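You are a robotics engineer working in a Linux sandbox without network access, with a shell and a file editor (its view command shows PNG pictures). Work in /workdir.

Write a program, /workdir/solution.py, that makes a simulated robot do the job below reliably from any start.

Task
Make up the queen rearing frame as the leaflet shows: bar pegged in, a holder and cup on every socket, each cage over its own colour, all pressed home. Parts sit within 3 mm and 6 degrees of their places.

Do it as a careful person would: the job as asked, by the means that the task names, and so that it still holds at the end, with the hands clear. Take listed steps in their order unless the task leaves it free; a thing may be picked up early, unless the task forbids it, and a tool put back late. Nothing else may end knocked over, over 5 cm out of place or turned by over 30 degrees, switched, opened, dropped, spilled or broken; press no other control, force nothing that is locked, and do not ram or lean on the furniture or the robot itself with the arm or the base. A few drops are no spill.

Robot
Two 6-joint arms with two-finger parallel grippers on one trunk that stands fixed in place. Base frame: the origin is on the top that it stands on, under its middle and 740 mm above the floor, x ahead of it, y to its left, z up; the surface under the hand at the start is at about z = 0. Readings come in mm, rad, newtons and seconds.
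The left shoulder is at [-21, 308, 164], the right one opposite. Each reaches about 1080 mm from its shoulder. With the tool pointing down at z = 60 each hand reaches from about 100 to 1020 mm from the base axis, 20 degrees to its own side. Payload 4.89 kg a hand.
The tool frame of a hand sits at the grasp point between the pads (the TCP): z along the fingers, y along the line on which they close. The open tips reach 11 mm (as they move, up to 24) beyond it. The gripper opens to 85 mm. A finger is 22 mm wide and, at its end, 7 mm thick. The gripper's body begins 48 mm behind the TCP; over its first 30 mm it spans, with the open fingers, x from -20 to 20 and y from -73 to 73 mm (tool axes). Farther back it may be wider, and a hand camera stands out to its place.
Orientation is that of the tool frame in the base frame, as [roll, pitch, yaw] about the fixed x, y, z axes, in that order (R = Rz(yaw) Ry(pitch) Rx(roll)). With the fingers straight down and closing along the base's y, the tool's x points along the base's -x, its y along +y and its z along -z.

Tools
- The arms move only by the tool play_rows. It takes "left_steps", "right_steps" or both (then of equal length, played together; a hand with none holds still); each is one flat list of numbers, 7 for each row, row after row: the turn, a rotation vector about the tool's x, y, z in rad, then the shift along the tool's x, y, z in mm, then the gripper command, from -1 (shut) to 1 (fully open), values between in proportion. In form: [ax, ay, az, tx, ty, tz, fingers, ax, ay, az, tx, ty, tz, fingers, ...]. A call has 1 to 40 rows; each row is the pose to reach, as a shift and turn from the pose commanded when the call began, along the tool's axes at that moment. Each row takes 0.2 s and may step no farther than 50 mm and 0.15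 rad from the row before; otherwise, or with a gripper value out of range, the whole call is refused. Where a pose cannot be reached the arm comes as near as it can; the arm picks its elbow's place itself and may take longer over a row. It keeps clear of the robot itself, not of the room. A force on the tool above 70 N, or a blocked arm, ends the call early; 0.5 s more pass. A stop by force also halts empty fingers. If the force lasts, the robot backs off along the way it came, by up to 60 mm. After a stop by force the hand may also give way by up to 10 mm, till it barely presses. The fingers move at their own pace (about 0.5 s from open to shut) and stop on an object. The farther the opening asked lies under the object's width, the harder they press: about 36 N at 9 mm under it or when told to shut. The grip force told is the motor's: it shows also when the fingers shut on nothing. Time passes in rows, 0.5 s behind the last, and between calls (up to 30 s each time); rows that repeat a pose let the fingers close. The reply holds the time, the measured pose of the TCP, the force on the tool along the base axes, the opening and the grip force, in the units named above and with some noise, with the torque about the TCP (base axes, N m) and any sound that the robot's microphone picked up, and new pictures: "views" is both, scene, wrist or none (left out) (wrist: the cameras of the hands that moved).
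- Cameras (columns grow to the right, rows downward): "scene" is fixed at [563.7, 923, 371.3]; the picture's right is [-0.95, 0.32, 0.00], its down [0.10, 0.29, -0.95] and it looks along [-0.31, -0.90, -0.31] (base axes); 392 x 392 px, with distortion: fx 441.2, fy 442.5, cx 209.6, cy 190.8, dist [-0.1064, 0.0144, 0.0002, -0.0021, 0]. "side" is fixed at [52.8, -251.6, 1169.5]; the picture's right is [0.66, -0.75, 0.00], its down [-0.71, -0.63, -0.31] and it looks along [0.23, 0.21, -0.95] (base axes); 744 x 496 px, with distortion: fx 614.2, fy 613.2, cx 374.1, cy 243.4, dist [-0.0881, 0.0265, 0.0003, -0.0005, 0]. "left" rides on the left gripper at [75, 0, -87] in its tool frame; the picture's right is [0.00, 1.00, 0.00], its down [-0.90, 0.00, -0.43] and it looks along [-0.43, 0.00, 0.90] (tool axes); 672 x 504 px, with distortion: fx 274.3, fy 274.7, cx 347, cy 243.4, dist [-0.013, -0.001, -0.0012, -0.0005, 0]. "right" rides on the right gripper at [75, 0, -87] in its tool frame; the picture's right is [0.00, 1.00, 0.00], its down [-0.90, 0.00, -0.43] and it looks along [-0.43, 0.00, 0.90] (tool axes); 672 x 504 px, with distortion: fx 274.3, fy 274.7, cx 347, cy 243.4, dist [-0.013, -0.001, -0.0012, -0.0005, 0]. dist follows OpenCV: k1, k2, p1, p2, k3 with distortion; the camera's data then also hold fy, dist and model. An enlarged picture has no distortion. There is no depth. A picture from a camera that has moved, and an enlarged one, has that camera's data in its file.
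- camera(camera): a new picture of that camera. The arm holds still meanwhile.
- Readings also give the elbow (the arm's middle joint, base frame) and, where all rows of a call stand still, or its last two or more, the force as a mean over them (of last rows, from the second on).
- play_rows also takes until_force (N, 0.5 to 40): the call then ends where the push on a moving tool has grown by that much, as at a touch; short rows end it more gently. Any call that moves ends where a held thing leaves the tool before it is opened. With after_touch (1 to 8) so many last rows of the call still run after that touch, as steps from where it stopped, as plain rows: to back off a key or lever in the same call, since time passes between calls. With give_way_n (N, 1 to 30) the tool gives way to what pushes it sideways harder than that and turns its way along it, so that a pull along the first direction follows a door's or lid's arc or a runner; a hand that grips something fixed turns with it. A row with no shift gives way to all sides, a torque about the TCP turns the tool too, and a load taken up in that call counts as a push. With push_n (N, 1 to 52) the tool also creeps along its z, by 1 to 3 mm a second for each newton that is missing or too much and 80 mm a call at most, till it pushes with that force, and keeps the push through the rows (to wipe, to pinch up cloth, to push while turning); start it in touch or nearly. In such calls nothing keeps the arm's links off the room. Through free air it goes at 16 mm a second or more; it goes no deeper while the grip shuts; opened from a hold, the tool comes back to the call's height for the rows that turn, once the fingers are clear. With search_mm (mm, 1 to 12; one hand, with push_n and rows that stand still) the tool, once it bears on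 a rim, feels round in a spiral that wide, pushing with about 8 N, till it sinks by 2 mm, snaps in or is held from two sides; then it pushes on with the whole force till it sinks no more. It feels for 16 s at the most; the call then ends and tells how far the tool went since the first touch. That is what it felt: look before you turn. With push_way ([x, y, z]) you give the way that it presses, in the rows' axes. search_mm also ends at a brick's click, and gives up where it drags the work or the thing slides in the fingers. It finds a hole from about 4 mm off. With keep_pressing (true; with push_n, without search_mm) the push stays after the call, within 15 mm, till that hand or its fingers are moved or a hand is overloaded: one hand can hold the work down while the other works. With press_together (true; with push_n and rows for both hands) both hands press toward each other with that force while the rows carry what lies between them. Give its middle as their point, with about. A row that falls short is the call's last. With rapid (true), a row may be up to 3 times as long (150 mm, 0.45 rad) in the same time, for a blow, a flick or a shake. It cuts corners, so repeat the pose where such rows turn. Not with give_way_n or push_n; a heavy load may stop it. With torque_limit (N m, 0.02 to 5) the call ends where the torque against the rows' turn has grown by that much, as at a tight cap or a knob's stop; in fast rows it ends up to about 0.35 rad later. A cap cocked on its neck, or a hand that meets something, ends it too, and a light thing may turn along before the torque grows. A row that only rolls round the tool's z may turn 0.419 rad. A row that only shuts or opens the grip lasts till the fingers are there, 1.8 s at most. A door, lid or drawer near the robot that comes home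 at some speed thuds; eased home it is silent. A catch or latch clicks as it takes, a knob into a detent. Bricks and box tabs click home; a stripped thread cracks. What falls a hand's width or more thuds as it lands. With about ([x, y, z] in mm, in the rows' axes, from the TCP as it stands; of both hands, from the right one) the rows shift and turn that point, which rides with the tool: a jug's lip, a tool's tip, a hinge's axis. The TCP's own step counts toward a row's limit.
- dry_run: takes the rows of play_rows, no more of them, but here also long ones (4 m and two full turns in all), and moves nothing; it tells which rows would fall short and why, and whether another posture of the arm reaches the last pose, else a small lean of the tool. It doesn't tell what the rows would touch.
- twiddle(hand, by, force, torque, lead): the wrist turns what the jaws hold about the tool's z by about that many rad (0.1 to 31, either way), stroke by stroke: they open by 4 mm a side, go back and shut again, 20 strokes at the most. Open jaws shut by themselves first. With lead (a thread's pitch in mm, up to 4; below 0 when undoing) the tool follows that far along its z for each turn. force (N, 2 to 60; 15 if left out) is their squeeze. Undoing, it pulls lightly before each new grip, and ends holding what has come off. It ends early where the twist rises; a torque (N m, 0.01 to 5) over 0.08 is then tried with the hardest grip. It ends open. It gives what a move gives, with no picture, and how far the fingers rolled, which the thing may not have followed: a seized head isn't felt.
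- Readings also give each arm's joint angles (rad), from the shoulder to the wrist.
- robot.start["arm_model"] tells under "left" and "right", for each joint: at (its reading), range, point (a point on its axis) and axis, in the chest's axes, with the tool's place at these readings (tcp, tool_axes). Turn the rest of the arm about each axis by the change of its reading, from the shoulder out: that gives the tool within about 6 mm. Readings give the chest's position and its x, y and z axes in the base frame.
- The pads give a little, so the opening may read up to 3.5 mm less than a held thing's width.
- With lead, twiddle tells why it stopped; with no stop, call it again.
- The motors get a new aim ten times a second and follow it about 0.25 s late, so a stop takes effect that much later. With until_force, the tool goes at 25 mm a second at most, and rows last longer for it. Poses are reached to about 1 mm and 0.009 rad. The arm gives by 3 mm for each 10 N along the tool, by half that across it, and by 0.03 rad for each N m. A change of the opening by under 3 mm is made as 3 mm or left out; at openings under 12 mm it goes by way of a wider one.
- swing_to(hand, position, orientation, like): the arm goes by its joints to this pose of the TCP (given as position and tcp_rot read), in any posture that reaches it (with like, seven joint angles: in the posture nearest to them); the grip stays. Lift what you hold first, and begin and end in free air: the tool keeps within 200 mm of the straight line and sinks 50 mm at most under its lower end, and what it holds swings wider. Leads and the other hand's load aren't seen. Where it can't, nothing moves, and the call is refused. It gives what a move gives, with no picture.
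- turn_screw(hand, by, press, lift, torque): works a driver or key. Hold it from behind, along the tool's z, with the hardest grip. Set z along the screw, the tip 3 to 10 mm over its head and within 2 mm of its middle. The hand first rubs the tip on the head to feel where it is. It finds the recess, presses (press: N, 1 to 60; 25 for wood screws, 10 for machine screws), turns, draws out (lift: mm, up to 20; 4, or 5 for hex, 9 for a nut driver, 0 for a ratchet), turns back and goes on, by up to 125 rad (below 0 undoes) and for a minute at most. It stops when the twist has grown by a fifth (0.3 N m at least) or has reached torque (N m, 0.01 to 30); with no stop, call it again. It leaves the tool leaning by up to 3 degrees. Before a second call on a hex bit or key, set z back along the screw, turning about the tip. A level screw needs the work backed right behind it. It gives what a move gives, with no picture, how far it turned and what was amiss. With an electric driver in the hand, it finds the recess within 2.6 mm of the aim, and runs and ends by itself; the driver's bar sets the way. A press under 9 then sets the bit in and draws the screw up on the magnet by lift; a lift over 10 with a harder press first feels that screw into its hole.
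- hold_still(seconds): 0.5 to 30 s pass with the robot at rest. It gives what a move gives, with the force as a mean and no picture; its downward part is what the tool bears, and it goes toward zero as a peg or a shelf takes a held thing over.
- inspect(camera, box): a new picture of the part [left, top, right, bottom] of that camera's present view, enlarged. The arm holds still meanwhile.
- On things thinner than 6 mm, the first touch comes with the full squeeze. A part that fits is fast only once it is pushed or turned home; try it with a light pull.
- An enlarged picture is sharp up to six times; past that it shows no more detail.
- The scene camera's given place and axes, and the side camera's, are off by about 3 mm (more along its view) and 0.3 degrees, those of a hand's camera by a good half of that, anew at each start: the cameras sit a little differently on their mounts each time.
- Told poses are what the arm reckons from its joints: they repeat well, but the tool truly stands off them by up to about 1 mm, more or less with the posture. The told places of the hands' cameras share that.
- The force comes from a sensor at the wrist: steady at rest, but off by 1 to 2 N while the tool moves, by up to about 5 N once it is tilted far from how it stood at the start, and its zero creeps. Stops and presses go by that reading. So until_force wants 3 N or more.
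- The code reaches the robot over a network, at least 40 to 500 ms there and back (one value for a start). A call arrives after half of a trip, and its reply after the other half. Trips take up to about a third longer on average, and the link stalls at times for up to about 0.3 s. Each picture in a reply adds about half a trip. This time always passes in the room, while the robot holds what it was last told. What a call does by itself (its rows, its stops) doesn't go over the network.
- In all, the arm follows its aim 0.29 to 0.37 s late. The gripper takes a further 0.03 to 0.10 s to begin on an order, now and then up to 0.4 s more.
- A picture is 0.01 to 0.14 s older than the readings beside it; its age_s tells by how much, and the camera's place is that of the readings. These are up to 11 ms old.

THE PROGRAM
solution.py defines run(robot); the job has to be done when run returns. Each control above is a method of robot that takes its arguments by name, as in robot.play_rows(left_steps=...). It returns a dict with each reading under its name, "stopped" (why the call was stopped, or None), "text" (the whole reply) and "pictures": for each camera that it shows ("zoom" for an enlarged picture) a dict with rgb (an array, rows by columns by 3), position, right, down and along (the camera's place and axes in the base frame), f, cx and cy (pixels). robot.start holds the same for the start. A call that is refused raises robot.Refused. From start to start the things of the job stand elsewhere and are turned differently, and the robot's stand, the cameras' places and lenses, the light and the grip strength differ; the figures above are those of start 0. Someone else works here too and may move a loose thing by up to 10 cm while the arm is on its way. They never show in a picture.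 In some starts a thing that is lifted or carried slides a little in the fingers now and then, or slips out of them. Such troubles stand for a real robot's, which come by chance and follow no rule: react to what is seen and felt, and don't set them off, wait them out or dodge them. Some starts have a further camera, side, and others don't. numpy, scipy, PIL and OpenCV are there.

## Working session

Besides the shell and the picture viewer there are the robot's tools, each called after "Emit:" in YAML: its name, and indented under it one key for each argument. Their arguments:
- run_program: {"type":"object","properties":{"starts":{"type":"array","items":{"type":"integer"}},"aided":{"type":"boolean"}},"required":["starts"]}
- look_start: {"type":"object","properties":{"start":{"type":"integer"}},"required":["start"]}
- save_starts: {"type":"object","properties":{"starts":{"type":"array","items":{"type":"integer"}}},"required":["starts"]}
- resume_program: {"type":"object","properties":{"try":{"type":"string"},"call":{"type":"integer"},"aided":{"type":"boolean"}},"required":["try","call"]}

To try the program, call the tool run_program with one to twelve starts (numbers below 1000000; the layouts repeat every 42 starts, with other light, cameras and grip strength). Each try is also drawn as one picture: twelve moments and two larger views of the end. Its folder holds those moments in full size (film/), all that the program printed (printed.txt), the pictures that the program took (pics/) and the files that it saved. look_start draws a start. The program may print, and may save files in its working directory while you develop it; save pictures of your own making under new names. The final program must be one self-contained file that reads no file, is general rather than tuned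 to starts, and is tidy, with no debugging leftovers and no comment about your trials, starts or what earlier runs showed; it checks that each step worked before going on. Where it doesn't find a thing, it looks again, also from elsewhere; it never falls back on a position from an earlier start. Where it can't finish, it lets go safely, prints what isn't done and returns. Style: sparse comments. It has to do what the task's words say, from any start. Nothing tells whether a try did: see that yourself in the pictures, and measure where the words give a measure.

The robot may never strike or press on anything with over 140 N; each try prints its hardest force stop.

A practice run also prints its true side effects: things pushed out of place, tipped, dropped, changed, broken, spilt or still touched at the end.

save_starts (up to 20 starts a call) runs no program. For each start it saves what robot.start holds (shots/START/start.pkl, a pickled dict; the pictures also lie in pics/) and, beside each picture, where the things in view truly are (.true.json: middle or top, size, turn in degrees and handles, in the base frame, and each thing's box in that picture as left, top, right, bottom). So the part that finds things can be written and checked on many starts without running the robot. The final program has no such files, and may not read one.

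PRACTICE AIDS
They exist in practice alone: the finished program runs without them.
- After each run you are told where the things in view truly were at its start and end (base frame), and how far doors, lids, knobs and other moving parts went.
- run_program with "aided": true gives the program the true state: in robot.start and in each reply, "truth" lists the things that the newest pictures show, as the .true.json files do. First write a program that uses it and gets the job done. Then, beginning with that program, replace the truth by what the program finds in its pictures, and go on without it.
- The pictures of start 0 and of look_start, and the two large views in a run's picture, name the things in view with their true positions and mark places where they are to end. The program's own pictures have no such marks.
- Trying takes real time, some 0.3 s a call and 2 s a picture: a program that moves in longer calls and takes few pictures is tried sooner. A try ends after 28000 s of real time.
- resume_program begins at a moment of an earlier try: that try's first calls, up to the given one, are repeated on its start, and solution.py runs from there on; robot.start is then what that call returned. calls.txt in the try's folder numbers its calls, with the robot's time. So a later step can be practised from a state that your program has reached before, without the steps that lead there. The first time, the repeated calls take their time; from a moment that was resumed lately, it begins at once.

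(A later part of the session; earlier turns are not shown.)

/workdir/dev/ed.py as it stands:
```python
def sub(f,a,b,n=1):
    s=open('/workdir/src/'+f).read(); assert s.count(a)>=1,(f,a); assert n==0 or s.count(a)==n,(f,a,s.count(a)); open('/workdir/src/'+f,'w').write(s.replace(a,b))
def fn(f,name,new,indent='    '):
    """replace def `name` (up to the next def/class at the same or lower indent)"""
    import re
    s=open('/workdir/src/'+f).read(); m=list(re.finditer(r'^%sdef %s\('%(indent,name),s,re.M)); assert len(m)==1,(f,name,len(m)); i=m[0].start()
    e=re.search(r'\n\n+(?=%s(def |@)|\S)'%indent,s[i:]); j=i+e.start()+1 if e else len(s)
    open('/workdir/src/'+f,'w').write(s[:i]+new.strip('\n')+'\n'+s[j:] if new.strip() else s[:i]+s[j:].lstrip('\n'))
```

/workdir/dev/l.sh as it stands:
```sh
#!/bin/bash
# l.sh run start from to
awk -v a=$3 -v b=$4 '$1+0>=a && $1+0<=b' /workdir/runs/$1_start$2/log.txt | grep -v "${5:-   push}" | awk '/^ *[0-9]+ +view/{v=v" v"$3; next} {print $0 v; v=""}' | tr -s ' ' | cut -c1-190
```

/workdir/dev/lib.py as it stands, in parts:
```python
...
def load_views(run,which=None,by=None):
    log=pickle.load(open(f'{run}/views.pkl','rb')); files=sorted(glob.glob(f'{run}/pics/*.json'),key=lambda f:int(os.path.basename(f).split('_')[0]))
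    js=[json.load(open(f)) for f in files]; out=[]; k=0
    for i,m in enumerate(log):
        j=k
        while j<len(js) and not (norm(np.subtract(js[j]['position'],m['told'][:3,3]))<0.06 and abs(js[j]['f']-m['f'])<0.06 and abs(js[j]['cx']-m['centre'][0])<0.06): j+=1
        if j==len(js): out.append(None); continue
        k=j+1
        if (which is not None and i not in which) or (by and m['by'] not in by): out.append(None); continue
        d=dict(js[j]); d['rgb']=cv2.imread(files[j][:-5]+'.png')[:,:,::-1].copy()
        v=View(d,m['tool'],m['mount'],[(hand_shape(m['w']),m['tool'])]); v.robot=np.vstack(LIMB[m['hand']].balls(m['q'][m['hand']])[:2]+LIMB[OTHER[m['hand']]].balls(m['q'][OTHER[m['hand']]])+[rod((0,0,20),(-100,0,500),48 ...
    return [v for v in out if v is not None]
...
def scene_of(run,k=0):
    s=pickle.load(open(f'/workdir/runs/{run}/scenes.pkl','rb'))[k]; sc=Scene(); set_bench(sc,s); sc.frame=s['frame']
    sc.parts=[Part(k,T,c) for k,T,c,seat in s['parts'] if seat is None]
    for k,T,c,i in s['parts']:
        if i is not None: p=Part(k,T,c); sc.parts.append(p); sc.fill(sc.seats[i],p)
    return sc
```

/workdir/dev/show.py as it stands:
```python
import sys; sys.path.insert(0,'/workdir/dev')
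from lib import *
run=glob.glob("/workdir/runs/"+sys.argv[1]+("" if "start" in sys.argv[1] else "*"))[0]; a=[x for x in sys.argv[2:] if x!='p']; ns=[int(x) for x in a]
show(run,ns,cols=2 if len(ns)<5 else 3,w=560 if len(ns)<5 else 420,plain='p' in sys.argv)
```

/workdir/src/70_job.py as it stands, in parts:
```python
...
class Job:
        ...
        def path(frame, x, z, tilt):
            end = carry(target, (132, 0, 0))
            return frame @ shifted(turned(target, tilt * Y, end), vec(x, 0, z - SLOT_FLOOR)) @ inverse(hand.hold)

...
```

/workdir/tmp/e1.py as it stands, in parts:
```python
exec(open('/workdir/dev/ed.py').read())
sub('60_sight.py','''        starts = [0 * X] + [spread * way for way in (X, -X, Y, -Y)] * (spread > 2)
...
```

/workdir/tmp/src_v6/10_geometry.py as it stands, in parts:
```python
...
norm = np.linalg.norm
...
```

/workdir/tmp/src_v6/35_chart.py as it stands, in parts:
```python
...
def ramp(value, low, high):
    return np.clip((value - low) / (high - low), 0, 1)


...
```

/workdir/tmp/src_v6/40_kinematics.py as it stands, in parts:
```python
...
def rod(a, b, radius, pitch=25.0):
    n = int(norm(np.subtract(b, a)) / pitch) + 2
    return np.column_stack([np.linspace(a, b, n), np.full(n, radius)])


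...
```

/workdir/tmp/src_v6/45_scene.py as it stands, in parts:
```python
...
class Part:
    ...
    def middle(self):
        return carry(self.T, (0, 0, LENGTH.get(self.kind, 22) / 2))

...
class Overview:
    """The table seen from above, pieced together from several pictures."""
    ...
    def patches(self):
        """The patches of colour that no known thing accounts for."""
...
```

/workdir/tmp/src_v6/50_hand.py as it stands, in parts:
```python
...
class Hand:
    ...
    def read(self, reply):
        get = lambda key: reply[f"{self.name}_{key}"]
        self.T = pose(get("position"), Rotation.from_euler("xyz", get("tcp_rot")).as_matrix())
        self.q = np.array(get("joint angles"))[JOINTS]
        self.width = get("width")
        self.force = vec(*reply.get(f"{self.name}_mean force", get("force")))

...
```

```bash
cd /workdir && grep -h -B3 -A3 " short \[" runs/048_start44/log.txt runs/048_start77/log.txt | cut -c1-260; grep -h -B2 -A2 "stopped" runs/048_start4[258]/log.txt runs/048_start7[17]/log.txt | cut -c1-200
```

```text
 404 SEAT the peg at the white end 1 MB 268 cpu 71
 404     direct 2.47
 404    pick peg [357.1 347.2  14.3] [-0.5  0.9 -0. ] right tool [-0. -0. -1.] hold [ 1.  0. -0.] [-55.5   0.   20. ] open 9.00 short 0
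 419       short [344.  369.9  94.1] [1.1 1.  0.8 1.7 1.6 2.1] [338.4 369.7  95.4] [1.1 0.9 0.8 1.7 1.6 2.1] 3
 419 SETBACK the right arm did not arrive: it fell short
 422 SEAT the peg at the white end 2 MB 268 cpu 72
 422     direct 3.43
 422     direct inf
 422    pick peg [357.1 347.2  14.3] [-0.5  0.9 -0. ] left tool [-0. -0. -1.] hold [-1. -0. -0.] [55.5 -0.  20. ] open 9.00 short 0
 432       short [ 340. -640.  330.] [-1.1 -0.4  1.9  1.5  1.6 -1.1] [ 339.3 -641.4  325.2] [-1.1 -0.4  1.9  1.5  1.6 -1.1] 3
 432 SETBACK the right arm did not arrive: it fell short
 432 SEAT the peg at the white end 3 MB 268 cpu 74
 432     direct 3.43
--
 997    pick holder [257.8  29.3   7.9] [-0.3 -1.   0. ] left tool [ 0.3  0.8 -0.5] hold [-0.5 -0.  -0.9] [ 2.1  0.  33.5] open 9.00 short 0.00
1006         view 148 follow call 573
1006     follow [0.4 0.1 0.2] 0.40 0.90
1007       short [252.3  10.8  37.2] [252.2  12.2  81.6] [ 1.1  0.6  1.6  1.3  2.2 -0.5] [ 1.6 -1.2 -2.3]
1007 SETBACK the left hand fell short
1007 SEAT the holder on yellow 3 MB 270 cpu 159
1007     direct 6.41
1961     in hand [ 0.   0.1 -0.2] -0.10 0.68
1961     frame [-0.5  0.4  0.1] -0.15 0.77
1969       stopped: stopped in row 8 (right hand): the force on the tool changed by as muc [432.   38.7 140.7] [ 1.9 -3.1 -1.2]
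1969       push 21.70 [-0.4 -0.8  0.3] 23.70 
1971       push 18.20 [-0.8 -0.   0.6] 23.70 
--
2682     in hand [ 0.2  0.  -0. ] -0.30 0.75
2682     frame [-0.2 -0.4  0.4] -0.16 0.67
2692       stopped: stopped in row 10 (right hand): the force on the tool changed by as mu [369.3 -77.8 133.9] [-1.   1.2 -0.5]
2692       push 14.00 [-0.2 -0.  -1. ] 23.10 
2693       push 11.20 [-0.1 -0.3 -0.4] 23.10 
--
2957     in hand [-0.  -0.3  0. ] -0.10 0.71
2957     frame [-0.2  0.2  0.6] -0.36 0.70
2967       stopped: stopped in row 11 (right hand): the force on the tool changed by as mu [ 449.4 -112.9  134.8] [-0.8  0.6  0.4]
2967       push 13.60 [ 0.2  0.2 -0.2] 23.70 
2969       push 10.50 [-0.2  0.4  0.5] 23.70 
--
1137         view 145 follow call 593
1137     follow [-0.1  0.  -0.3] 0.50 0.77
1140       stopped: stopped in row 9 (left hand): the force on the tool changed by as much [281.2 503.6  35.9] [-0.5 -1.2  0.9]
1146     grip [-0.1 -0.   0.4] 15.80 [-0.6 -0.8  0.8]
1147    staging to [482.9 536.7  35.7] [-0.3 -0.4 -0.9]
--
 811     grip [ 0.4 -0.   0.1] 16.00 [-0.3 -0.5  0.3]
 813    staging to [381.9 119.9  36.1] [-0.3 -0.  -1. ]
 826       stopped: stopped in row 6 (left hand): the force on the tool changed by as much [382.2 120.2  52.1] [ 0.1 -0.4  1.7]
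 828       push 17.60 [0. 0. 0.] 16.00 SNAP
 829       push 17.40 [-0.5  0.3  4.3] 16.00 SNAP
--
1025     grip [ 0.4 -0.  -0.4] 20.70 [-0.4 -0.6 -0.2]
1027    staging to [386.3 126.3  36.2] [-0.  0. -1.]
1032       stopped: stopped in row 7 (left hand): the force on the tool changed by as much [385.6 126.7  50.6] [0.6 0.  2. ]
1033       push 16.00 [0. 0. 0.] 20.70 SNAP
1035       push 15.70 [-0.3  0.4  3.7] 20.70 SNAP
--
1981     in hand [-0.2 -0.  -0.5] 0.10 0.73
1981     frame [-0.6  0.3  0.3] -0.12 0.71
1989       stopped: stopped in row 11 (right hand): the force on the tool changed by as mu [394.2 102.2 114.5] [2.7 0.  0.8]
1989       push 13.90 [ 0.7 -0.5 -0.2] 23.60 
1991       push 10.80 [ 0.4 -0.7  1.6] 23.60 
```

```bash
cd /workdir && dev/l.sh 048 71 780 1110 | cut -c1-220; dev/l.sh 048 77 985 1040 | cut -c1-220
```

```text
 785 patch white [358. -47.] 116 [('holder', 0.0, 0.0), ('cage', 0.0, 0.0)] v114 v115 v116 v117
 785 SEAT the holder on red 2 MB 269 cpu 105
 785 direct inf
 785 direct inf
 785 staging 7.82
 785 pick holder [168. 262.8 7.8] [-0.8 0.6 0. ] left tool [-0.2 0.2 -1. ] hold [-1. -0. 0.3] [19.8 0. 15.5] open 9.00 short 0.00
 800 follow [-0.2 0. 0.2] 0.10 0.84 v118
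 803 follow [0.2 0.1 0.1] 0.20 0.77 v119
 811 grip [ 0.4 -0. 0.1] 16.00 [-0.3 -0.5 0.3]
 813 staging to [381.9 119.9 36.1] [-0.3 -0. -1. ]
 826 stopped: stopped in row 6 (left hand): the force on the tool changed by as much [382.2 120.2 52.1] [ 0.1 -0.4 1.7]
 843 patch white [385. 248.] 149 [('holder', 0.83, 0.31), ('cage', 0.0, 0.0)] v120 v121 v122 v123
 843 -> holder [386.4 246.7 16.5] [-1. 0. -0.]
 851 patch white [386. 114.] 97 [('holder', 0.84, 0.2), ('cage', 0.0, 0.0)] v124 v125
 851 SEAT the holder on red 3 MB 269 cpu 116
 851 direct 13.98
 851 direct inf
 851 staging 7.39
 851 pick holder [386.4 246.7 16.5] [-1. 0. -0.] left tool [ 0. -0. -1.] hold [ 1. -0. -0.] [-18.3 0. 17.9] open 9.00 short 0.00
 868 follow [ 0.1 -0.3 0.2] 0.20 0.89 v126
 873 follow [-0.2 0.2 0.1] 0.20 0.85 v127
 881 grip [0.7 0. 0.1] 16.00 [ 0.1 -0.4 0.5]
 883 staging to [418.8 178.6 33.9] [ 0. -0. -1.]
 916 patch white [649. 362.] 114 [('holder', 0.0, 0.0), ('cage', 0.0, 0.0)] v128 v129 v130 v131
 922 patch white [425. 182.] 84 [('holder', 0.84, 0.82), ('cage', 0.0, 0.0)] v132 v133
 922 -> holder [425.7 182.6 16.2] [-1. -0.2 -0. ]
 922 SEAT the holder on red 4 MB 269 cpu 128
 922 direct 6.28
 922 direct inf
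 922 pick holder [425.7 182.6 16.2] [-1. -0.2 -0. ] left tool [ 0.8 0.2 -0.6] hold [-0.6 -0. -0.8] [ 2.4 0. 31.9] open 9.00 short 2.00
 937 follow [0.3 0.2 0.2] 0.40 0.77 v134
 942 follow [-0.4 -0.3 0.2] 0.10 0.85 v135
 950 grip [ 0.3 0. -0.5] 16.00 [-2.3 -1.1 -1.1]
 956 in hand [-0.2 0.2 -0.4] -0.70 0.75 v136
 956 frame [ 0. -0.1 0. ] -0.03 0.70 v137
 963 in hand [-0. -0.2 0.1] -0.40 0.73 v138
 963 frame [-0. -0.4 0.1] 0.05 0.67
 976 plug [ 0.1 -0. 0.2] 7.54
 983 frame [-0.1 0.1 0.2] -0.18 0.71 v139
 983 stands [-0.4 0.5 1.4] [ 1.6 1.6 -0. ] 0.71
 997 PRESS holder 0.00 16.10 snap
 999 SEAT the holder on yellow 1 MB 269 cpu 133
 999 direct inf
 999 staging 9.34
 999 pick holder [ 64.5 274.9 8. ] [-0.8 0.5 -0. ] left tool [ 0.3 0.4 -0.9] hold [-0. 1. -0.] [ 6.1 -10.5 20.2] open 9.00 short 0.00
1014 follow [-0. -0.2 0.2] 0.50 0.91 v140
1017 follow [-0.1 -0.1 0. ] 0.40 0.91 v141
1025 grip [ 0.4 -0. -0.4] 20.70 [-0.4 -0.6 -0.2]
1027 staging to [386.3 126.3 36.2] [-0. 0. -1.]
1032 stopped: stopped in row 7 (left hand): the force on the tool changed by as much [385.6 126.7 50.6] [0.6 0. 2. ]
1052 patch white [605. 237.] 144 [('holder', 0.84, 0.83), ('cage', 0.0, 0.0)] v142 v143 v144 v145
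1052 -> holder [607.2 236.3 8.6] [0.2 1. 0. ]
1052 SEAT the holder on yellow 2 MB 269 cpu 142
1052 direct 14.80
1052 staging 9.29
1052 pick holder [607.2 236.3 8.6] [0.2 1. 0. ] left tool [ 0.2 -0. -1. ] hold [ 1. 0. -0.] [-18.3 0. 19.9] open 9.00 short 0.00
1067 follow [0.1 0.2 0.1] 0.20 0.78 v146
1072 follow [-0.1 0. 0. ] 0.00 0.76 v147
1080 grip [-0.1 0. 0.5] 16.00 [-0.2 -0.4 1. ]
1081 staging to [418.8 178.6 35.9] [ 0. -0. -1.]
 990 patch white [164. 131.] 95 [('holder', 0.0, 0.0), ('cage', 0.0, 0.0)] v144 v145
 997 patch white [257. 28.] 120 [('holder', 0.89, 0.83), ('cage', 0.0, 0.0)] v146 v147
 997 -> holder [257.8 29.3 7.9] [-0.3 -1. 0. ]
 997 SEAT the holder on yellow 2 MB 270 cpu 157
 997 direct 6.27
 997 direct inf
 997 pick holder [257.8 29.3 7.9] [-0.3 -1. 0. ] left tool [ 0.3 0.8 -0.5] hold [-0.5 -0. -0.9] [ 2.1 0. 33.5] open 9.00 short 0.00
1006 follow [0.4 0.1 0.2] 0.40 0.90 v148
1007 short [252.3 10.8 37.2] [252.2 12.2 81.6] [ 1.1 0.6 1.6 1.3 2.2 -0.5] [ 1.6 -1.2 -2.3]
1007 SETBACK the left hand fell short
1007 SEAT the holder on yellow 3 MB 270 cpu 159
1007 direct 6.41
1007 direct inf
1007 pick holder [258.1 29.3 8.1] [-0.3 -1. 0. ] right tool [ 0.2 0.7 -0.6] hold [-0.6 -0. -0.8] [ 2.4 0. 31.9] open 9.00 short 2.00
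1021 follow [0.1 0. 0.2] 0.10 0.85 v149
1026 follow [-0.2 -0.1 0.2] 0.00 0.87 v150
1033 grip [-0.6 0. -0.3] 16.00 [ 1.9 -1.6 1.1]
```

```bash
cd /workdir && cat src/47_closeup.py; grep -n "patch white" runs/048_start71/log.txt | head -40; python3 dev/show.py 048_start71 122 123 124 125 p
```

```text
def laid(kind, axes):
    """The pose of a part with these axes that has its middle over the origin and its lowest point at z = 0."""
    return pose(-axes[:, 2] * (1, 1, 0) * LENGTH.get(kind, 0) / 2 - (np.vstack(SHAPES[kind].hulls) @ axes[2]).min() * Z, axes)


def resting_poses(kind):
    """The ways that a part may lie or stand."""
    tilts = {"peg": (90, 72), "holder": (0, 50, 70, 90, 112, 180), "cup": (0, 70, 90, 180), "cage": (0, 79, 90, 101, 180)}[kind]
    for tilt in np.radians(tilts):
        for yaw in np.linspace(0, 2 * np.pi, 36 if LENGTH[kind] > 30 else 20, endpoint=False) if np.sin(tilt) > 0.1 else [0]:
            yield laid(kind, turn(yaw * Z) @ turn(tilt * Y))


def ends(kind, T):
    return carry(T, [(-132, 0, 0), (132, 0, 0)] if kind == "bar" else [(0, 0, 0), (0, 0, LENGTH[kind])])


def part_slack(kind, T, shift, angle):
    turns = [angle * T[:3, 0], angle * T[:3, 1]] + ([angle * T[:3, 2]] if kind in ("peg", "bar") else [])
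    return slack_of(np.eye(3) * shift, turns)


def fit_part(kind, T, views, start=1.5, shift=(3, 3, 2), angle=0.15):
    return fit_edges(SHAPES[kind], T, views, part_slack(kind, T, shift, angle), start)


class Closeup:
    """Pictures of one spot, in which small parts are made out by their colour and their edges."""

    def __init__(self, scene, views, point, span=150, without=()):
        self.scene, self.z = scene, scene.level(point) + 9.0
        self.chart = Chart(point[:2] - span / 2, point[:2] + span / 2, 0.7)
        known = scene.fixed() + [(part.shape, part.T) for part in scene.parts if part not in without]
        self.views, self.layers, self.open = [], [], []
        for view in views:
            layers, mask = scene.layers(self.chart, view, self.z, known)
            if layers:
                self.views.append(view)
                self.layers.append(layers)
                self.open.append(self.chart.warp(view, mask.astype("f4"), self.z) > 0.98)

    def shadow(self, view, shape, T):
        hulls = [hull - view.eye for hull in hulls_of(shape, T)]
        return self.chart.footprint([view.eye + hull * (self.z - view.eye[2]) / hull[:, 2:] for hull in hulls])

    def evidence(self, kind, tint):
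        """For each picture, how much each cell speaks for such a part (1) or against it (-1)."""
        size = 7 if kind == "cage" else 3
        tint = "cream" if kind == "holder" else tint
        return [(2 * cv2.morphologyEx(layers[tint], cv2.MORPH_CLOSE, np.ones((size, size))) - 1) * shown
                for layers, shown in zip(self.layers, self.open)]

    def cover(self, kind, T, evidence):
        """The evidence inside a part's outline: its mean, and its sum in mm2 for each picture."""
        cells = np.concatenate([e[self.shadow(view, SHAPES[kind], T)] for view, e in zip(self.views, evidence)])
        return cells.sum() / max(len(cells), 1), cells.sum() * self.chart.cell ** 2 / len(evidence)

    def guesses(self, kind, evidence, near, within):
        x, y = self.chart.offsets(near)
        allowed, guesses = np.hypot(x, y) < within, []
        centre = np.array(self.chart.shape) // 2
        for level in {self.scene.level(near + (within + 8) * step) for step in (0 * X, X, -X, Y, -Y)}:
            for rest in resting_poses(kind):
                T, score = shifted(rest, self.chart.place(centre, level)), 0
                for view, e in zip(self.views, evidence):
                    shadow = self.shadow(view, SHAPES[kind], T)
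                    cells = np.vstack([np.argwhere(shadow), centre])
                    (i, j), (k, m) = cells.min(0), cells.max(0) + 1
                    anchor = int(centre[1] - j), int(centre[0] - i)
                    score = score + cv2.filter2D(e, -1, shadow[i:k, j:m].astype("f4"), anchor=anchor, borderType=cv2.BORDER_CONSTANT)
                best = np.unravel_index(np.where(allowed, score, -1e9).argmax(), score.shape)
                guesses.append((score[best], shifted(rest, self.chart.place(best, level))))
        return sorted(guesses, key=lambda guess: -guess[0])

    def make_out(self, kind, tint, near, within):
        """The likeliest pose of such a part near this point, with the share of its edges found and its cover."""
        evidence = self.evidence(kind, tint)
        guesses, starts = self.guesses(kind, evidence, near, within), []
        for score, T in guesses:
            if score > 0.6 * guesses[0][0] > 0 and len(starts) < 10 and all(
                    norm(ends(kind, T) - ends(kind, S), axis=1).max() > 5 for S in starts):
                starts.append(T)
        fits = [(None, 0.0, 0.0, 0.0)]
        for T in starts:
            T, share = fit_part(kind, T, self.views, 2.0)
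            fits.append((T, share, *self.cover(kind, T, evidence)))
        return max(fits, key=lambda fit: fit[1] * np.sqrt(max(fit[3], 0)))
28: 151   patch white [165. 262.] 62 [('holder', 0.87, 0.64), ('cage', 0.0, 0.0)]
32: 165   patch white [ 62. 274.] 97 [('holder', 0.74, 0.79), ('cage', 0.0, 0.0)]
36: 173   patch white [192. 177.] 95 [('holder', 0.79, 0.68), ('cage', 0.0, 0.0)]
40: 180   patch white [156. 148.] 62 [('holder', 0.74, 0.72), ('cage', 0.0, 0.0)]
52: 202   patch white [188.   4.] 89 [('holder', 0.84, 0.81), ('cage', 0.0, 0.0)]
60: 226   patch white [ 272. -553.] 638 [('holder', 0.3, 0.36), ('cage', 0.75, 0.48)]
96: 291   patch white [ -68. -273.] 33 [('holder', 0.0, 0.0), ('cage', 0.0, 0.0)]
319: 785   patch white [358. -47.] 116 [('holder', 0.0, 0.0), ('cage', 0.0, 0.0)]
338: 843   patch white [385. 248.] 149 [('holder', 0.83, 0.31), ('cage', 0.0, 0.0)]
342: 851   patch white [386. 114.] 97 [('holder', 0.84, 0.2), ('cage', 0.0, 0.0)]
364: 916   patch white [649. 362.] 114 [('holder', 0.0, 0.0), ('cage', 0.0, 0.0)]
367: 922   patch white [425. 182.] 84 [('holder', 0.84, 0.82), ('cage', 0.0, 0.0)]
417:1052   patch white [605. 237.] 144 [('holder', 0.84, 0.83), ('cage', 0.0, 0.0)]
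439:1111   patch white [427. 177.] 101 [('holder', 0.87, 0.71), ('cage', 0.0, 0.0)]
482:1265   patch white [385. 114.] 112 [('holder', 0.86, 0.32), ('cage', 0.0, 0.0)]
738:1865   patch white [ 171. -372.] 140 [('holder', 0.0, 0.0), ('cage', 0.0, 0.0)]
```

View /workdir/tmp/a.png

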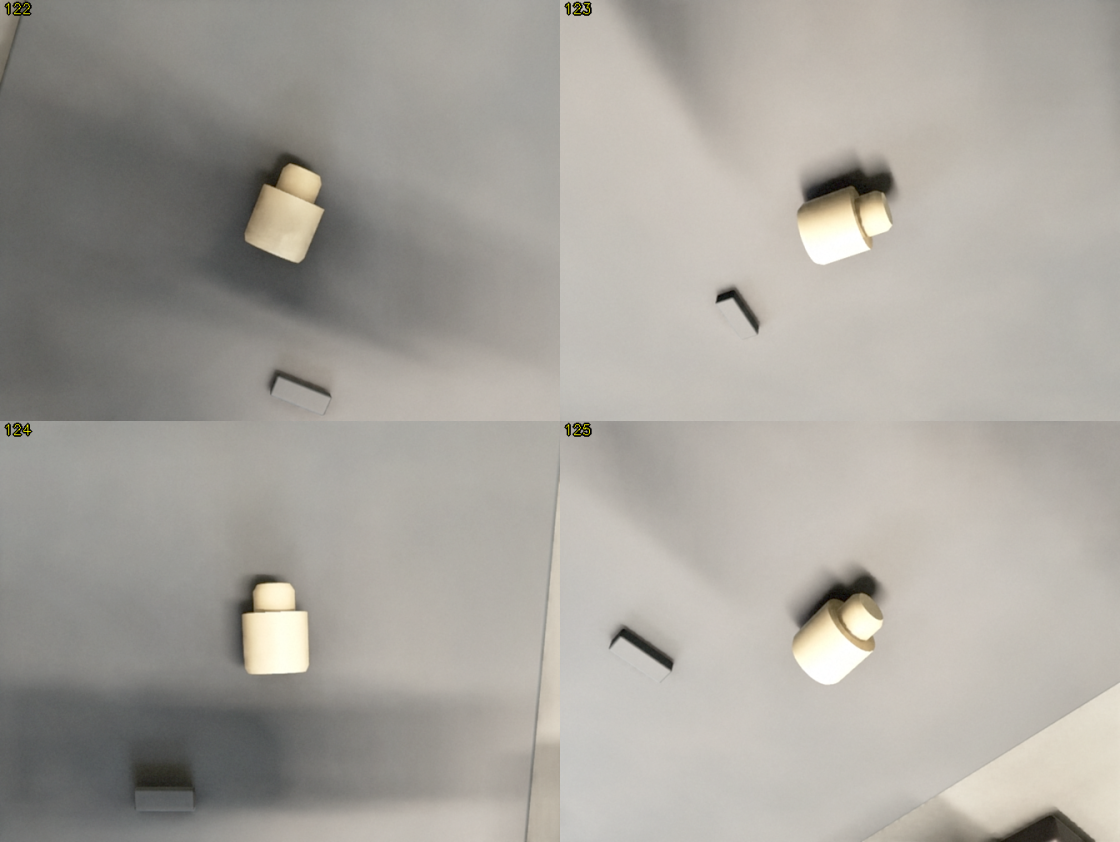

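```bash
cd /workdir && cat src/35_chart.py; sed -n 1,400p src/45_scene.py; dev/l.sh 048 71 700 790 | cut -c1-200; python3 dev/show.py 048_start71 114 115 120 121 p
```

```text
class Chart:
    """A level grid over the table, seen from above; rows run along x and columns along y."""

    def __init__(self, low, high, cell):
        self.low, self.cell = vec(*low), cell
        self.shape = tuple(((vec(*high) - self.low) / cell).astype(int) + 1)

    def place(self, index, z=0.0):
        return vec(*(self.low + self.cell * vec(*index)), z)

    def offsets(self, origin):
        """The cells' x as a column and their y as a row, measured from origin."""
        x, y = (np.float32(self.low[i] - origin[i]) + self.cell * np.arange(self.shape[i], dtype="f4") for i in (0, 1))
        return x[:, None], y[None]

    def footprint(self, hulls):
        mask = np.zeros(self.shape, "u1")
        for hull in hulls:
            cv2.fillConvexPoly(mask, cv2.convexHull(((hull[:, 1::-1] - self.low[::-1]) * 8 / self.cell).astype("i4")), 1, shift=3)
        return mask > 0

    def warp(self, view, image, z):
        lens = np.array([[view.f, 0, view.centre[0]], [0, view.f, view.centre[1]], [0, 0, 1]])
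        H = lens @ view.axes.T @ np.column_stack([self.cell * Y, self.cell * X, vec(*self.low, z) - view.eye])
        blur = 0.4 * self.cell * view.f / max(view.eye[2] - z, 50)
        image = cv2.GaussianBlur(image, (0, 0), blur) if blur > 0.6 else image
        warped = cv2.warpPerspective(image, H, self.shape[::-1], flags=cv2.INTER_LINEAR | cv2.WARP_INVERSE_MAP)
        x, y = self.offsets(view.eye)
        warped[x * view.axes[0, 2] + y * view.axes[1, 2] + (z - view.eye[2]) * view.axes[2, 2] < 20] = 0
        return warped

    def weight(self, view, mask, z):
        """How much a picture counts in each cell: most where it looks straight down, and nothing outside the mask."""
        x, y = self.offsets(view.eye)
        steep = 1 / (1 + (x * x + y * y) / float(view.eye[2] - z) ** 2)
        return steep ** 7 * float(view.f / view.eye[2]) ** 2 * (self.warp(view, mask.astype("f4"), z) > 0.98)

    def match(self, layers, marks, yaws, count=1):
        """The level poses at which marks (layer, weight, x, y) gather the highest scores."""
        pad = int(max(np.hypot(x, y) for _, _, x, y in marks) / self.cell) + 1
        padded = {k: np.pad(cv2.GaussianBlur(layers[k], (0, 0), 1.0), pad) for k in {mark[0] for mark in marks}}
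        best, turns = np.full(self.shape, -np.inf), np.zeros(self.shape)
        for yaw in yaws:
            R, score = turn(yaw * Z), np.zeros(self.shape, "f4")
            for layer, weight, x, y in marks:
                i, j = pad + np.rint(R[:2, :2] @ (x, y) / self.cell).astype(int)
                score += weight * padded[layer][i:i + self.shape[0], j:j + self.shape[1]]
            turns[score > best], best = yaw, np.maximum(best, score)
        peaks = sorted(map(tuple, np.argwhere(best == ndimage.maximum_filter(best, 5))), key=lambda peak: -best[peak])
        return [pose(self.place(peak), turn(turns[peak] * Z)) for peak in peaks[:count]]


def outline(view, hulls, grow=0):
    """The pixels that these convex bodies cover."""
    mask = np.zeros(view.rgb.shape[:2], "u1")
    for hull in hulls:
        depth = (hull - view.eye) @ view.axes[:, 2] - 5
        front, back = depth > 0, depth <= 0
        share = (depth[front, None] / (depth[front, None] - depth[back]))[..., None]
        cut = hull[front, None] + share * (hull[back] - hull[front, None])
        pixels = view.project(np.vstack([hull[front], cut.reshape(-1, 3)]))[0]
        if len(pixels) > 2:
            cv2.fillConvexPoly(mask, cv2.convexHull((pixels * 8).astype("i4")), 1, shift=3)
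    return cv2.dilate(mask, np.ones((2 * grow + 1,) * 2)) > 0


def hulls_of(shape, T):
    return [carry(T, hull) for hull in shape.hulls]


def best_of(fits):
    return max(fits, key=lambda fit: fit[1])


def ramp(value, low, high):
    return np.clip((value - low) / (high - low), 0, 1)


def blended(layers, weights):
    return sum(layer * weight for layer, weight in zip(layers, weights)) / (sum(weights) + 1e-12)


def tints(rgb, seen, level, cell):
    """How well each cell matches each colour, judged against the grey of the table and the mats round it."""
    rgb = rgb.astype("f4") + 2
    ground = (rgb / level[..., None])[seen][::5]
    for _ in range(2):
        grey = np.median(ground, 0)
        off = np.ptp(ground / grey, axis=1) / (ground / grey).max(1)
        ground = ground[off <= max(0.15, np.percentile(off, 30))]
    hue, saturation, value = cv2.split(cv2.cvtColor(rgb / grey, cv2.COLOR_RGB2HSV))
    hue = (hue + 60) % 360 - 60
    step = max(1, round(4 / cell))
    shade, known = (100 * value / level)[::step, ::step], seen[::step, ::step].astype("f4")
    filled = cv2.GaussianBlur(shade * known, (0, 0), 8) / (cv2.GaussianBlur(known, (0, 0), 8) + 1e-9)
    usual = cv2.medianBlur(np.where(known, shade, filled).clip(1, 255).astype("u1"), 21)
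    contrast = value * 100 / cv2.resize(usual, value.shape[::-1])

    def band(low, high, least):
        return ramp(hue, low - 3, low + 3) * ramp(-hue, -high - 3, 3 - high) * ramp(saturation, least - 0.06, least + 0.06)

    lit = ramp(value, 0.08, 0.2)
    pale = ramp(contrast, 1.15, 1.4) * ramp(-saturation, -0.6, -0.5)
    layers = {"blue": band(205, 255, 0.42) * lit, "green": band(80, 165, 0.33) * lit, "red": band(-25, 9, 0.42) * lit,
              "orange": band(8, 34, 0.36) * lit, "yellow": band(38, 68, 0.5) * lit, "white": pale,
              "cream": np.maximum(pale, band(27, 62, 0.22) * ramp(-saturation, -0.7, -0.6) * ramp(value, 0.4, 0.6)),
              "bright": np.log(contrast).clip(-0.5, 0.5)}
    return {name: layer * seen for name, layer in layers.items()}
LENGTH = {"peg": 59.0, "holder": 21.0, "cup": 17.0, "cage": 68.0}
RADIUS = {"peg": 7.0, "holder": 8.0, "cup": 6.0, "cage": 11.8}
# What a patch of each colour may be, and the least area that it has then.
TINTS = {"blue": (["cage"], 350), "green": (["cage"], 350), "red": (["cage"], 350), "yellow": (["cage"], 350),
         "orange": (["cup", "peg"], 35), "white": (["holder", "cage"], 70)}
# Each part on a socket: the height of its lower end over the bar's underside, and how far it goes in.
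STACK = ("holder", 15.2, 6.8), ("cup", 29.2, 7.0), ("cage", 15.0, 31.3)
FLIP = pose(axes=turn(np.pi * Z))
SURE, CERTAIN = 0.3, 0.43  # the share of a thing's edges that must be found, when it is sought and when it is checked
ARM_FOOT = (78, 0, 29), (102, 29, 190)  # its flange, and the zone that the robot keeps its hands out of
TRUNK = [drum(np.eye(4), 55, 0, 90), block(np.eye(4), (-130, -45, 30), (93, 45, 107)),
         block(pose((0, 0, 60), turn(-0.25 * Y)), (-50, -45, 0), (50, 45, 900))]


class Seat:
    """A part's place on the frame. The part comes in from the way out, and meets its mate at depth from home."""

    def __init__(self, kind, name, T, out, depth, colour=None, needs=None):
        self.kind, self.name, self.T, self.out, self.depth = kind, name, T, out, depth
        self.colour, self.needs, self.part, self.doubtful = colour, needs, None, False
        self.tries = self.stops = self.pinches = 0

    def is_deep(self, off):
        """Whether a part with this pose, reckoned from its home, is in far enough. Felt stops make up for some depth."""
        return off is not None and off[2, 3] < (1.2 + 0.7 * min(self.stops, 2) if self.kind == "peg" else 2.0)

    def is_home(self, off):
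        return self.is_deep(off) and abs(bearing(off[:3, 0])) < 0.04 + 0.01 * min(self.pinches, 4)


def make_seats():
    """All places, in the leaflet's order."""
    bar = Seat("bar", "the bar", pose((0, 0, SLOT_FLOOR)), Z, POST_TOP - SLOT_FLOOR)
    pegs = [Seat("peg", f"the peg at the {name} end", pose((x, 41 - FRAME_HALF, HOLE_Z), axes_along(-Y, X)), -Y, 41, needs=bar)
            for name, x in (("white", -HOLE_X), ("blue", HOLE_X))]
    seats, under = [bar] + pegs, [bar] * len(SOCKETS)
    for kind, z, depth in STACK:
        under = [Seat(kind, f"the {kind} on {colour}", pose((x, 0, SLOT_FLOOR + z)), Z, depth, colour if kind == "cage" else None, below)
                 for colour, x, below in zip(COLOURS, SOCKETS, under)]
        seats += under
    return seats


class Part:
    """A loose or a fitted part. seat is None until it has been put in its place."""

    def __init__(self, kind, T, colour=None):
        self.kind, self.T, self.colour, self.shape = kind, T, colour, SHAPES[kind]
        self.seat, self.troubles = None, 0

    def __str__(self):
        return f"{self.colour} cage" if self.colour else self.kind

    @property
    def middle(self):
        return carry(self.T, (0, 0, LENGTH.get(self.kind, 22) / 2))

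    def solids(self):
        return solids_of(self.shape, self.T)

    def balls(self):
        if self.kind == "bar":
            return rod((-122, 0, 9), (122, 0, 9), 14, 15)
        return rod((0, 0, RADIUS[self.kind] / 2), (0, 0, LENGTH[self.kind] - RADIUS[self.kind] / 2), RADIUS[self.kind], 6)


class Patch:
    """A patch of colour on the table that has not been made out yet."""

    def __init__(self, tint, points):
        self.tint, self.points, self.middle = tint, points, points.mean(0)

    def is_like(self, other):
        return self.tint == other.tint and norm(self.middle - other.middle) < 8

    def solids(self):
        cells = np.unique(np.rint(self.points[:, :2] / 10), axis=0) * 10
        return [drum(np.eye(4), 8, 0, 26 if self.tint in ("orange", "white") else 33, at) for at in cells]


def solids_of(shape, T):
    return [block(T, *box) for box in shape.boxes] + [drum(T, *barrel) for barrel in shape.barrels]


def ball_hull(ball):
    return ball[:3] + ball[3] * 1.1 * np.array([unit(vec(*p)) for p in itertools.product((-1, 0, 1), repeat=3) if any(p)])


def fit_bar(guess, views):
    """The bar's pose near a guess. If it does not seem to be upright, it is also sought on its sides."""
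    fit = lambda starts: best_of(fit_edges(BAR, T, views, slack_of(8 * np.eye(3), 0.1 * np.eye(3)), 4.0) for T in starts)
    level = pose(carry(guess, (0, 0, 6)) * (1, 1, 0), turn(bearing(guess[:3, 0]) * Z))
    best = fit([guess] + [level @ pose((x, 0, z)) for x in (-4, 0, 4) for z in (0, MAT_TOP)])
    if best[1] < 0.55:
        sides = [pose((0, 6 * side, 14), turn(side * np.pi / 2 * X)) for side in (1, -1)]
        best = best_of([best, fit(level @ shifted(side, vec(x, y, 0)) for x in (-6, 0, 6) for y in (-8, -4, 0, 4, 8) for side in sides)])
    return best


class Scene:
    """What is known to stand where."""

    def __init__(self):
        self.bench = self.easel = self.frame = None
        self.mats, self.parts, self.patches, self.feet, self.seats = {}, [], [], [], make_seats()

    def move_frame(self, T):
        self.frame = T
        for seat in self.seats:
            if seat.part:
                seat.part.T = T @ seat.T

    def assembly(self, *kinds, without=None):
        """The frame with what stands on it as one shape, which has the edges of these kinds only."""
        shape = Shape(1.0)
        shape.mount(FRAME, (0, 0, 0), "frame" in kinds)
        for seat in self.seats:
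            if seat.part and seat.kind != "peg" and seat is not without:
                shape.mount(seat.part.shape, seat.T[:3, 3], seat.kind in kinds)
        return shape

    def fill(self, seat, part):
        seat.part, part.seat, part.T = part, seat, self.frame @ seat.T

    def forget(self, part):
        self.parts = [other for other in self.parts if other is not part]
        if part.seat:
            part.seat.part = part.seat = None

    def loose(self):
        return [part for part in self.parts if part.seat is None]

    def obstacles(self, without=()):
        solids = TRUNK + [block(np.eye(4), (-2000, -2000, -200), (2000, 2000, -GRAZE))]
        solids += [drum(np.eye(4), *size, foot) for foot in self.feet for size in ARM_FOOT]
        if self.bench is None:
            return Obstacles(solids + [block(np.eye(4), (0, -800, 0), (900, 800, 90)), block(np.eye(4), (540, -400, 0), (900, 400, 240))])
        solids += [solid for thing in [*self.mats.items(), *self.fixed()] for solid in solids_of(*thing)]
        solids += [block(self.easel, (5, -212, 0), (170, 212, 4)), block(self.easel, (140, -212, 0), (170, 212, 240))]
        solids.append(block(self.bench, *FURNITURE))
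        solids += [solid for seat in self.seats if seat.doubtful and not seat.part for solid in solids_of(SHAPES[seat.kind], self.frame @ seat.T)]
        return Obstacles(solids + [s for thing in self.parts + self.patches if thing not in without for s in thing.solids()])

    def level(self, point):
        """The height of the table or the mat at a point."""
        return MAT_TOP * any((np.abs(carry(inverse(T), point)[:2]) < MAT_HALF).all() for T in self.mats.values())

    def fixed(self):
        return [(BOARD, self.easel @ LEAFLET)] + ([] if self.frame is None else [(FRAME, self.frame)])

    def ground(self, view):
        """The pixels that show the table and what is on it, and not the robot, the leaflet or the room."""
        hulls = [h for blind in view.blinds for h in hulls_of(*blind)]
        hulls += [ball_hull(b) for b in view.robot if norm(b[:3] - view.eye) > b[3] + 25]
        if self.bench is None:
            return ~outline(view, hulls, 4)
        top = [(x, y, 0) for x, y in itertools.product(*zip(*TABLE))]
        wedge = [(x, y, z) for x, z in ((-3, 0), (152, 270), (175, 0)) for y in (-213, 213)]
        return outline(view, [carry(self.bench, top)]) & ~outline(view, hulls + [carry(self.easel, wedge)], 3)

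    def layers(self, chart, view, z, known=()):
        """The colour layers of a picture, and the mask of its pixels that show neither the robot nor known things."""
        ground = self.ground(view)
        seen = chart.warp(view, ground.astype("f4"), z) > 0.98
        if seen.sum() < 100:
            return None, ground
        on_mat = chart.footprint([hull for mat in self.mats.items() for hull in hulls_of(*mat)])
        level = np.where(on_mat, np.float32(0.74), np.float32(1))
        layers = tints(chart.warp(view, view.rgb, z), seen, level, chart.cell)
        return layers, ground & ~outline(view, [hull for thing in known for hull in hulls_of(*thing)], 3)

    def find_bench(self, views):
        """Finds the leaflet and the mats, and from them the table."""
        chart, layers = Chart((-100, -800), (850, 800), 4.0), []
        for view in views:
            shade = np.log(view.rgb.mean(2, dtype="f4") + 8)
            contrast = shade - cv2.GaussianBlur(shade, (0, 0), 20 * view.f / view.eye[2])
            layers.append(chart.warp(view, contrast.clip(-0.15, 0.15), MAT_TOP))
        layer = blended(layers, [chart.weight(view, self.ground(view), MAT_TOP) for view in views])
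        rim = [mark for sign, side, step in itertools.product((1, -1), (1, -1), range(-120, 121, 20)) for mark in (
            (0, sign, side * (MAT_HALF[0] + 7 * sign), step), (0, sign, step, side * (MAT_HALF[1] + 7 * sign)))]
        marks = [(0, -sign, EASEL_PLACE - 8 * sign, y) for y in range(-200, 201, 20) for sign in (1, -1)]
        marks += [(0, sign, x, y + place) for _, sign, x, y in rim for place in MAT_PLACES]
        bench = chart.match([layer], marks, np.arange(-0.3, 0.31, 0.02))[0]
        board, slack = bench @ pose(EASEL_PLACE * X) @ LEAFLET, slack_of([10 * X, 10 * Y], [0.02 * Z])
        for way in (X, Y, Y):
            board, share = best_of(fit_edges(BOARD, shifted(board, by * way), views, slack, 4.0) for by in range(-35, 36, 7))
        self.easel = board @ inverse(LEAFLET)
        benches = [self.easel @ pose(-EASEL_PLACE * X)]
        for mat, place in zip(MATS, MAT_PLACES):
            usual = benches[0] @ pose(place * Y)
            near = np.hypot(*chart.offsets(usual[:3, 3])) < 290
            guesses = [usual] + chart.match([layer * near], rim, np.arange(-0.5, 0.51, 0.02), 4)
            share = min(share, self.fit_mat(mat, guesses, views))
            benches.append(shifted(self.mats.get(mat, usual), -place * Y))
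        if share > SURE:
            self.bench = pose(np.median([T[:3, 3] for T in benches], 0), turn(np.median([bearing(T[:3, 0]) for T in benches]) * Z))

    def fit_mat(self, mat, guesses, views):
        views, slack = [view for view in views if view.shows(guesses[0][None, :3, 3], 20)[0]], slack_of([10 * X, 10 * Y], [0.03 * Z])
        T, share = best_of(fit_edges(mat, guess, views, slack, 6.0) for guess in guesses)
        for size in (6, 3):
            moves = [pose(size * way) for way in (X, -X, Y, -Y)] + [pose(axes=turn(size / 200 * way)) for way in (Z, -Z)]
            T, share = best_of([(T, share)] + [fit_edges(mat, T @ move, views, slack, size / 2) for move in moves])
        log("   mat", T[:3, 3], round(bearing(T[:3, 0]) * 57.3, 2), share)
        if share > SURE:
            self.mats[mat] = T
        return share


class Overview:
    """The table seen from above, pieced together from several pictures."""

    CELL = 1.5

    def __init__(self, scene, views):
        self.scene, self.views, self.z = scene, views, 14.0
        self.corners = carry(scene.bench, [(*corner, 0) for corner in TABLE])[:, :2]

    def mosaic(self, cell, known=()):
        chart, sums, total = Chart(*self.corners, cell), {}, 1e-3
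        for view in self.views:
            layers, mask = self.scene.layers(chart, view, self.z, known)
            if layers:
                weight = chart.weight(view, mask, self.z)
                sums, total = {name: sums.get(name, 0) + layer * weight for name, layer in layers.items()}, total + weight
        return chart, {name: layer / total for name, layer in sums.items()}

    def coarse(self):
        return self.mosaic(2.5)

    def showing(self, T, count=6):
        """The pictures that show this place best."""
        views = [view for view in self.views if view.shows(T[None, :3, 3], 20).all()]
        return sorted(views, key=lambda view: norm(view.eye - T[:3, 3]) ** 3 / view.f)[:count]

    def find_frame(self):
        chart, layers = self.coarse
        marks = [("bright", -3.0, x, y) for x in (-115, -95, 95, 115) for y in (-52, -38, 38, 52)]
        for x in range(-130, 131, 20):
            marks += [("cream", 1.0, x, -13), ("cream", 1.0, x, 13), ("cream", -0.7, x, -36), ("cream", -0.7, x, 36)]
        guess = chart.match(layers, marks, np.arange(0, np.pi, 0.04))[0]
        views, slack = self.showing(guess), slack_of([10 * X, 10 * Y], [0.05 * Z])
        starts = [guess @ pose(by) for by in (0 * X, 6 * X, -6 * X, 5 * Y, -5 * Y)]
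        T, share = best_of(fit_edges(FRAME, T, views, slack, 5.0) for T in starts)
        before = self.scene.frame
        return T @ FLIP if before is not None and T[:3, 0] @ before[:3, 0] < 0 else T, share

    def find_bar(self):
        chart, layers = self.coarse
        marks = [("cream", 1.0, x, 0) for x in (-125, -114, -66, -22, 22, 66, 118)]
        marks += [(colour, 2.0, x + step, 0) for colour, x in zip(COLOURS[:4], SOCKETS) for step in (-14, 14)]
        marks += [("cream", -1.0, x, y) for x in (-66, -22, 22, 66) for y in (-17, 17)]
        sockets = [("orange", 0.5, x, 0) for x in SOCKETS] + [(colour, -2.0, x, 0) for colour, x in zip(COLOURS[:4], SOCKETS)]
        guesses = [chart.match(layers, marks + more, np.arange(0, 2 * np.pi, 0.04))[0] for more in (sockets, [])]
        return best_of(fit_bar(guess, self.showing(guess)) for guess in guesses)

    def patches(self):
        """The patches of colour that no known thing accounts for."""
        known = [(part.shape, part.T) for part in self.scene.parts] + [(FRAME, self.scene.frame)]
        chart, layers = self.mosaic(self.CELL, known)
        found, taken = [], np.zeros(chart.shape, bool)
        for tint, (_, least) in TINTS.items():
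            labels, _ = ndimage.label(ndimage.binary_closing((layers[tint] > 0.4) & ~taken, iterations=2))
            for i, box in enumerate(ndimage.find_objects(labels)):
                cells = np.argwhere(labels[box] == i + 1) + (box[0].start, box[1].start)
                if len(cells) * chart.cell ** 2 > least:
                    found.append(Patch(tint, np.array([chart.place(cell, self.z) for cell in cells])))
                    taken |= ndimage.binary_dilation(labels == i + 1)
        return found
 707 frame [ 0. 0.3 -0.3] 0.03 0.74 v111
 707 stands [0.2 0.4 0.7] [ 0.1 -1. 0. ] 0.72
 720 PRESS holder 0.10 8.20 snap
 722 SEAT the holder on red 1 MB 269 cpu 94
 722 direct inf
 722 direct inf
 722 direct inf
 722 staging 7.28
 722 pick holder [159. 149. 7.9] [-0.4 0.9 -0. ] left tool [ 0. -0. -1.] hold [ 1. -0. -0.] [-18.3 -0. 17.9] open 9.00 short 0.00
 743 follow [-0.2 0.1 0.2] 0.20 0.81 v112
 748 follow [0. 0. 0.2] 0.10 0.77 v113
 753 grip [0.2 0. 0.1] 16.00 [-0.1 -0.3 0.5]
 755 staging to [378.7 119.8 33.9] [ 0. -0. -1.]
 785 patch white [358. -47.] 116 [('holder', 0.0, 0.0), ('cage', 0.0, 0.0)] v114 v115 v116 v117
 785 SEAT the holder on red 2 MB 269 cpu 105
 785 direct inf
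 785 direct inf
 785 staging 7.82
 785 pick holder [168. 262.8 7.8] [-0.8 0.6 0. ] left tool [-0.2 0.2 -1. ] hold [-1. -0. 0.3] [19.8 0. 15.5] open 9.00 short 0.00
```

View /workdir/tmp/a.png

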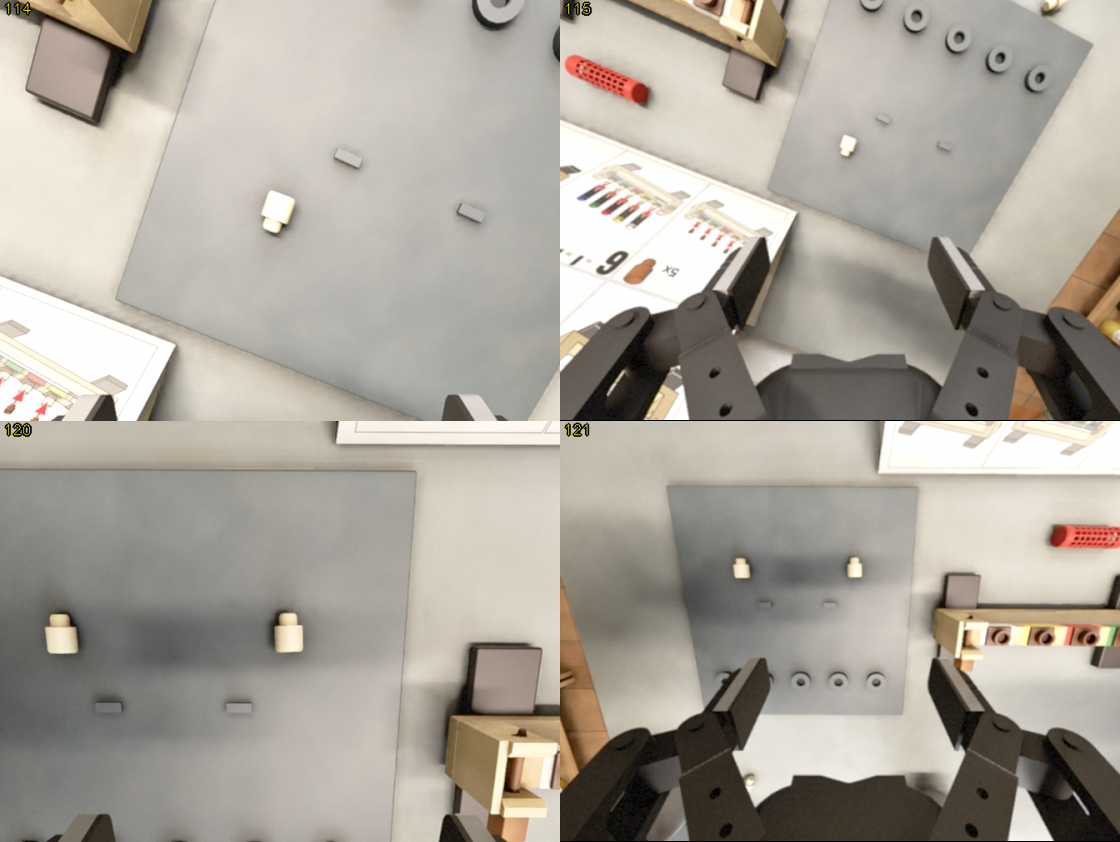

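```bash
cd /workdir && cat > tmp/e2.py <<'E'
exec(open('/workdir/dev/ed.py').read())
sub('35_chart.py','''    rgb = rgb.astype("f4") + 2
''','''    rgb = rgb.astype("f4") + 2
    rgb *= 1 + BOOST * ramp(rgb.max(2, keepdims=True), 242, 256)  # what is blown out is brighter than it reads
''')
E
python3 tmp/e2.py; cat > tmp/t62.py <<'E'
import sys,time; sys.path.insert(0,'/workdir/dev')
import lib
from lib import *
for run in sorted(glob.glob('/workdir/runs/'+sys.argv[1])):
    M=pickle.load(open(run+'/views.pkl','rb')); name=run.split('/')[-1]
    n=next(i for i,m in enumerate(M) if m['by']!='sweep')
    V=load_views(run,range(n)); 
    if not V: continue
    sc=scene_of(name); parts=sc.parts; sc.parts=[p for p in parts if p.kind=='bar']
    for v in V: v.robot=np.vstack([v.robot]+[rod((60,y,0),(60,y,140),66) for y in(420,-420)])
    for B in (0,0.3):
        lib.BOOST=B
        P=[p for p in Overview(sc,V).patches() if p.tint=='white']
        W=[p for p in parts if p.kind=='holder' or p.colour=='white']
        true=[sum(int((norm(p.points[:,:2]-w.middle[:2],axis=1)<(14 if w.kind=='holder' else 36)).sum()) for p in P) for w in W]
        false=[len(p.points) for p in P if min(norm(p.middle[:2]-w.middle[:2]) for w in W)>25]
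        print(name,B,true,false,flush=True)
E
(python3 tmp/t62.py '048_start[45]*' > tmp/o1.txt & python3 tmp/t62.py '048_start7*' > tmp/o2.txt; wait); cat tmp/o1.txt tmp/o2.txt
```

```text
048_start42 0 [144, 136, 99, 69, 89, 769] []
048_start42 0.3 [142, 136, 99, 94, 103, 769] []
048_start44 0 [123, 119, 129, 116, 99, 723] []
048_start44 0.3 [123, 119, 129, 116, 99, 723] []
048_start45 0 [128, 70, 104, 124, 97, 713] []
048_start45 0.3 [128, 70, 104, 124, 97, 713] []
048_start48 0 [126, 129, 145, 124, 109, 722] []
048_start48 0.3 [126, 129, 145, 124, 109, 722] []
048_start50 0 [170, 118, 94, 96, 88, 709] [144]
048_start50 0.3 [170, 118, 94, 97, 91, 709] [144]
048_start54 0 [127, 124, 151, 63, 100, 726] []
048_start54 0.3 [127, 124, 151, 64, 100, 726] []
048_start71 0 [60, 94, 90, 47, 94, 566] [61, 133]
048_start71 0.3 [100, 107, 101, 91, 117, 566] [61, 133]
048_start74 0 [119, 145, 132, 110, 113, 631] [62, 82]
048_start74 0.3 [119, 145, 132, 111, 111, 638] [62, 82]
048_start75 0 [85, 95, 65, 89, 121, 716] [144, 34, 2915, 53]
048_start75 0.3 [85, 95, 81, 89, 121, 716] [143, 33, 2925, 53]
048_start77 0 [90, 131, 125, 121, 103, 705] [36]
048_start77 0.3 [90, 131, 125, 120, 103, 702] [36]
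048_start79 0 [135, 132, 141, 117, 129, 705] [285, 33]
048_start79 0.3 [135, 132, 141, 117, 129, 705] [285, 33]
```

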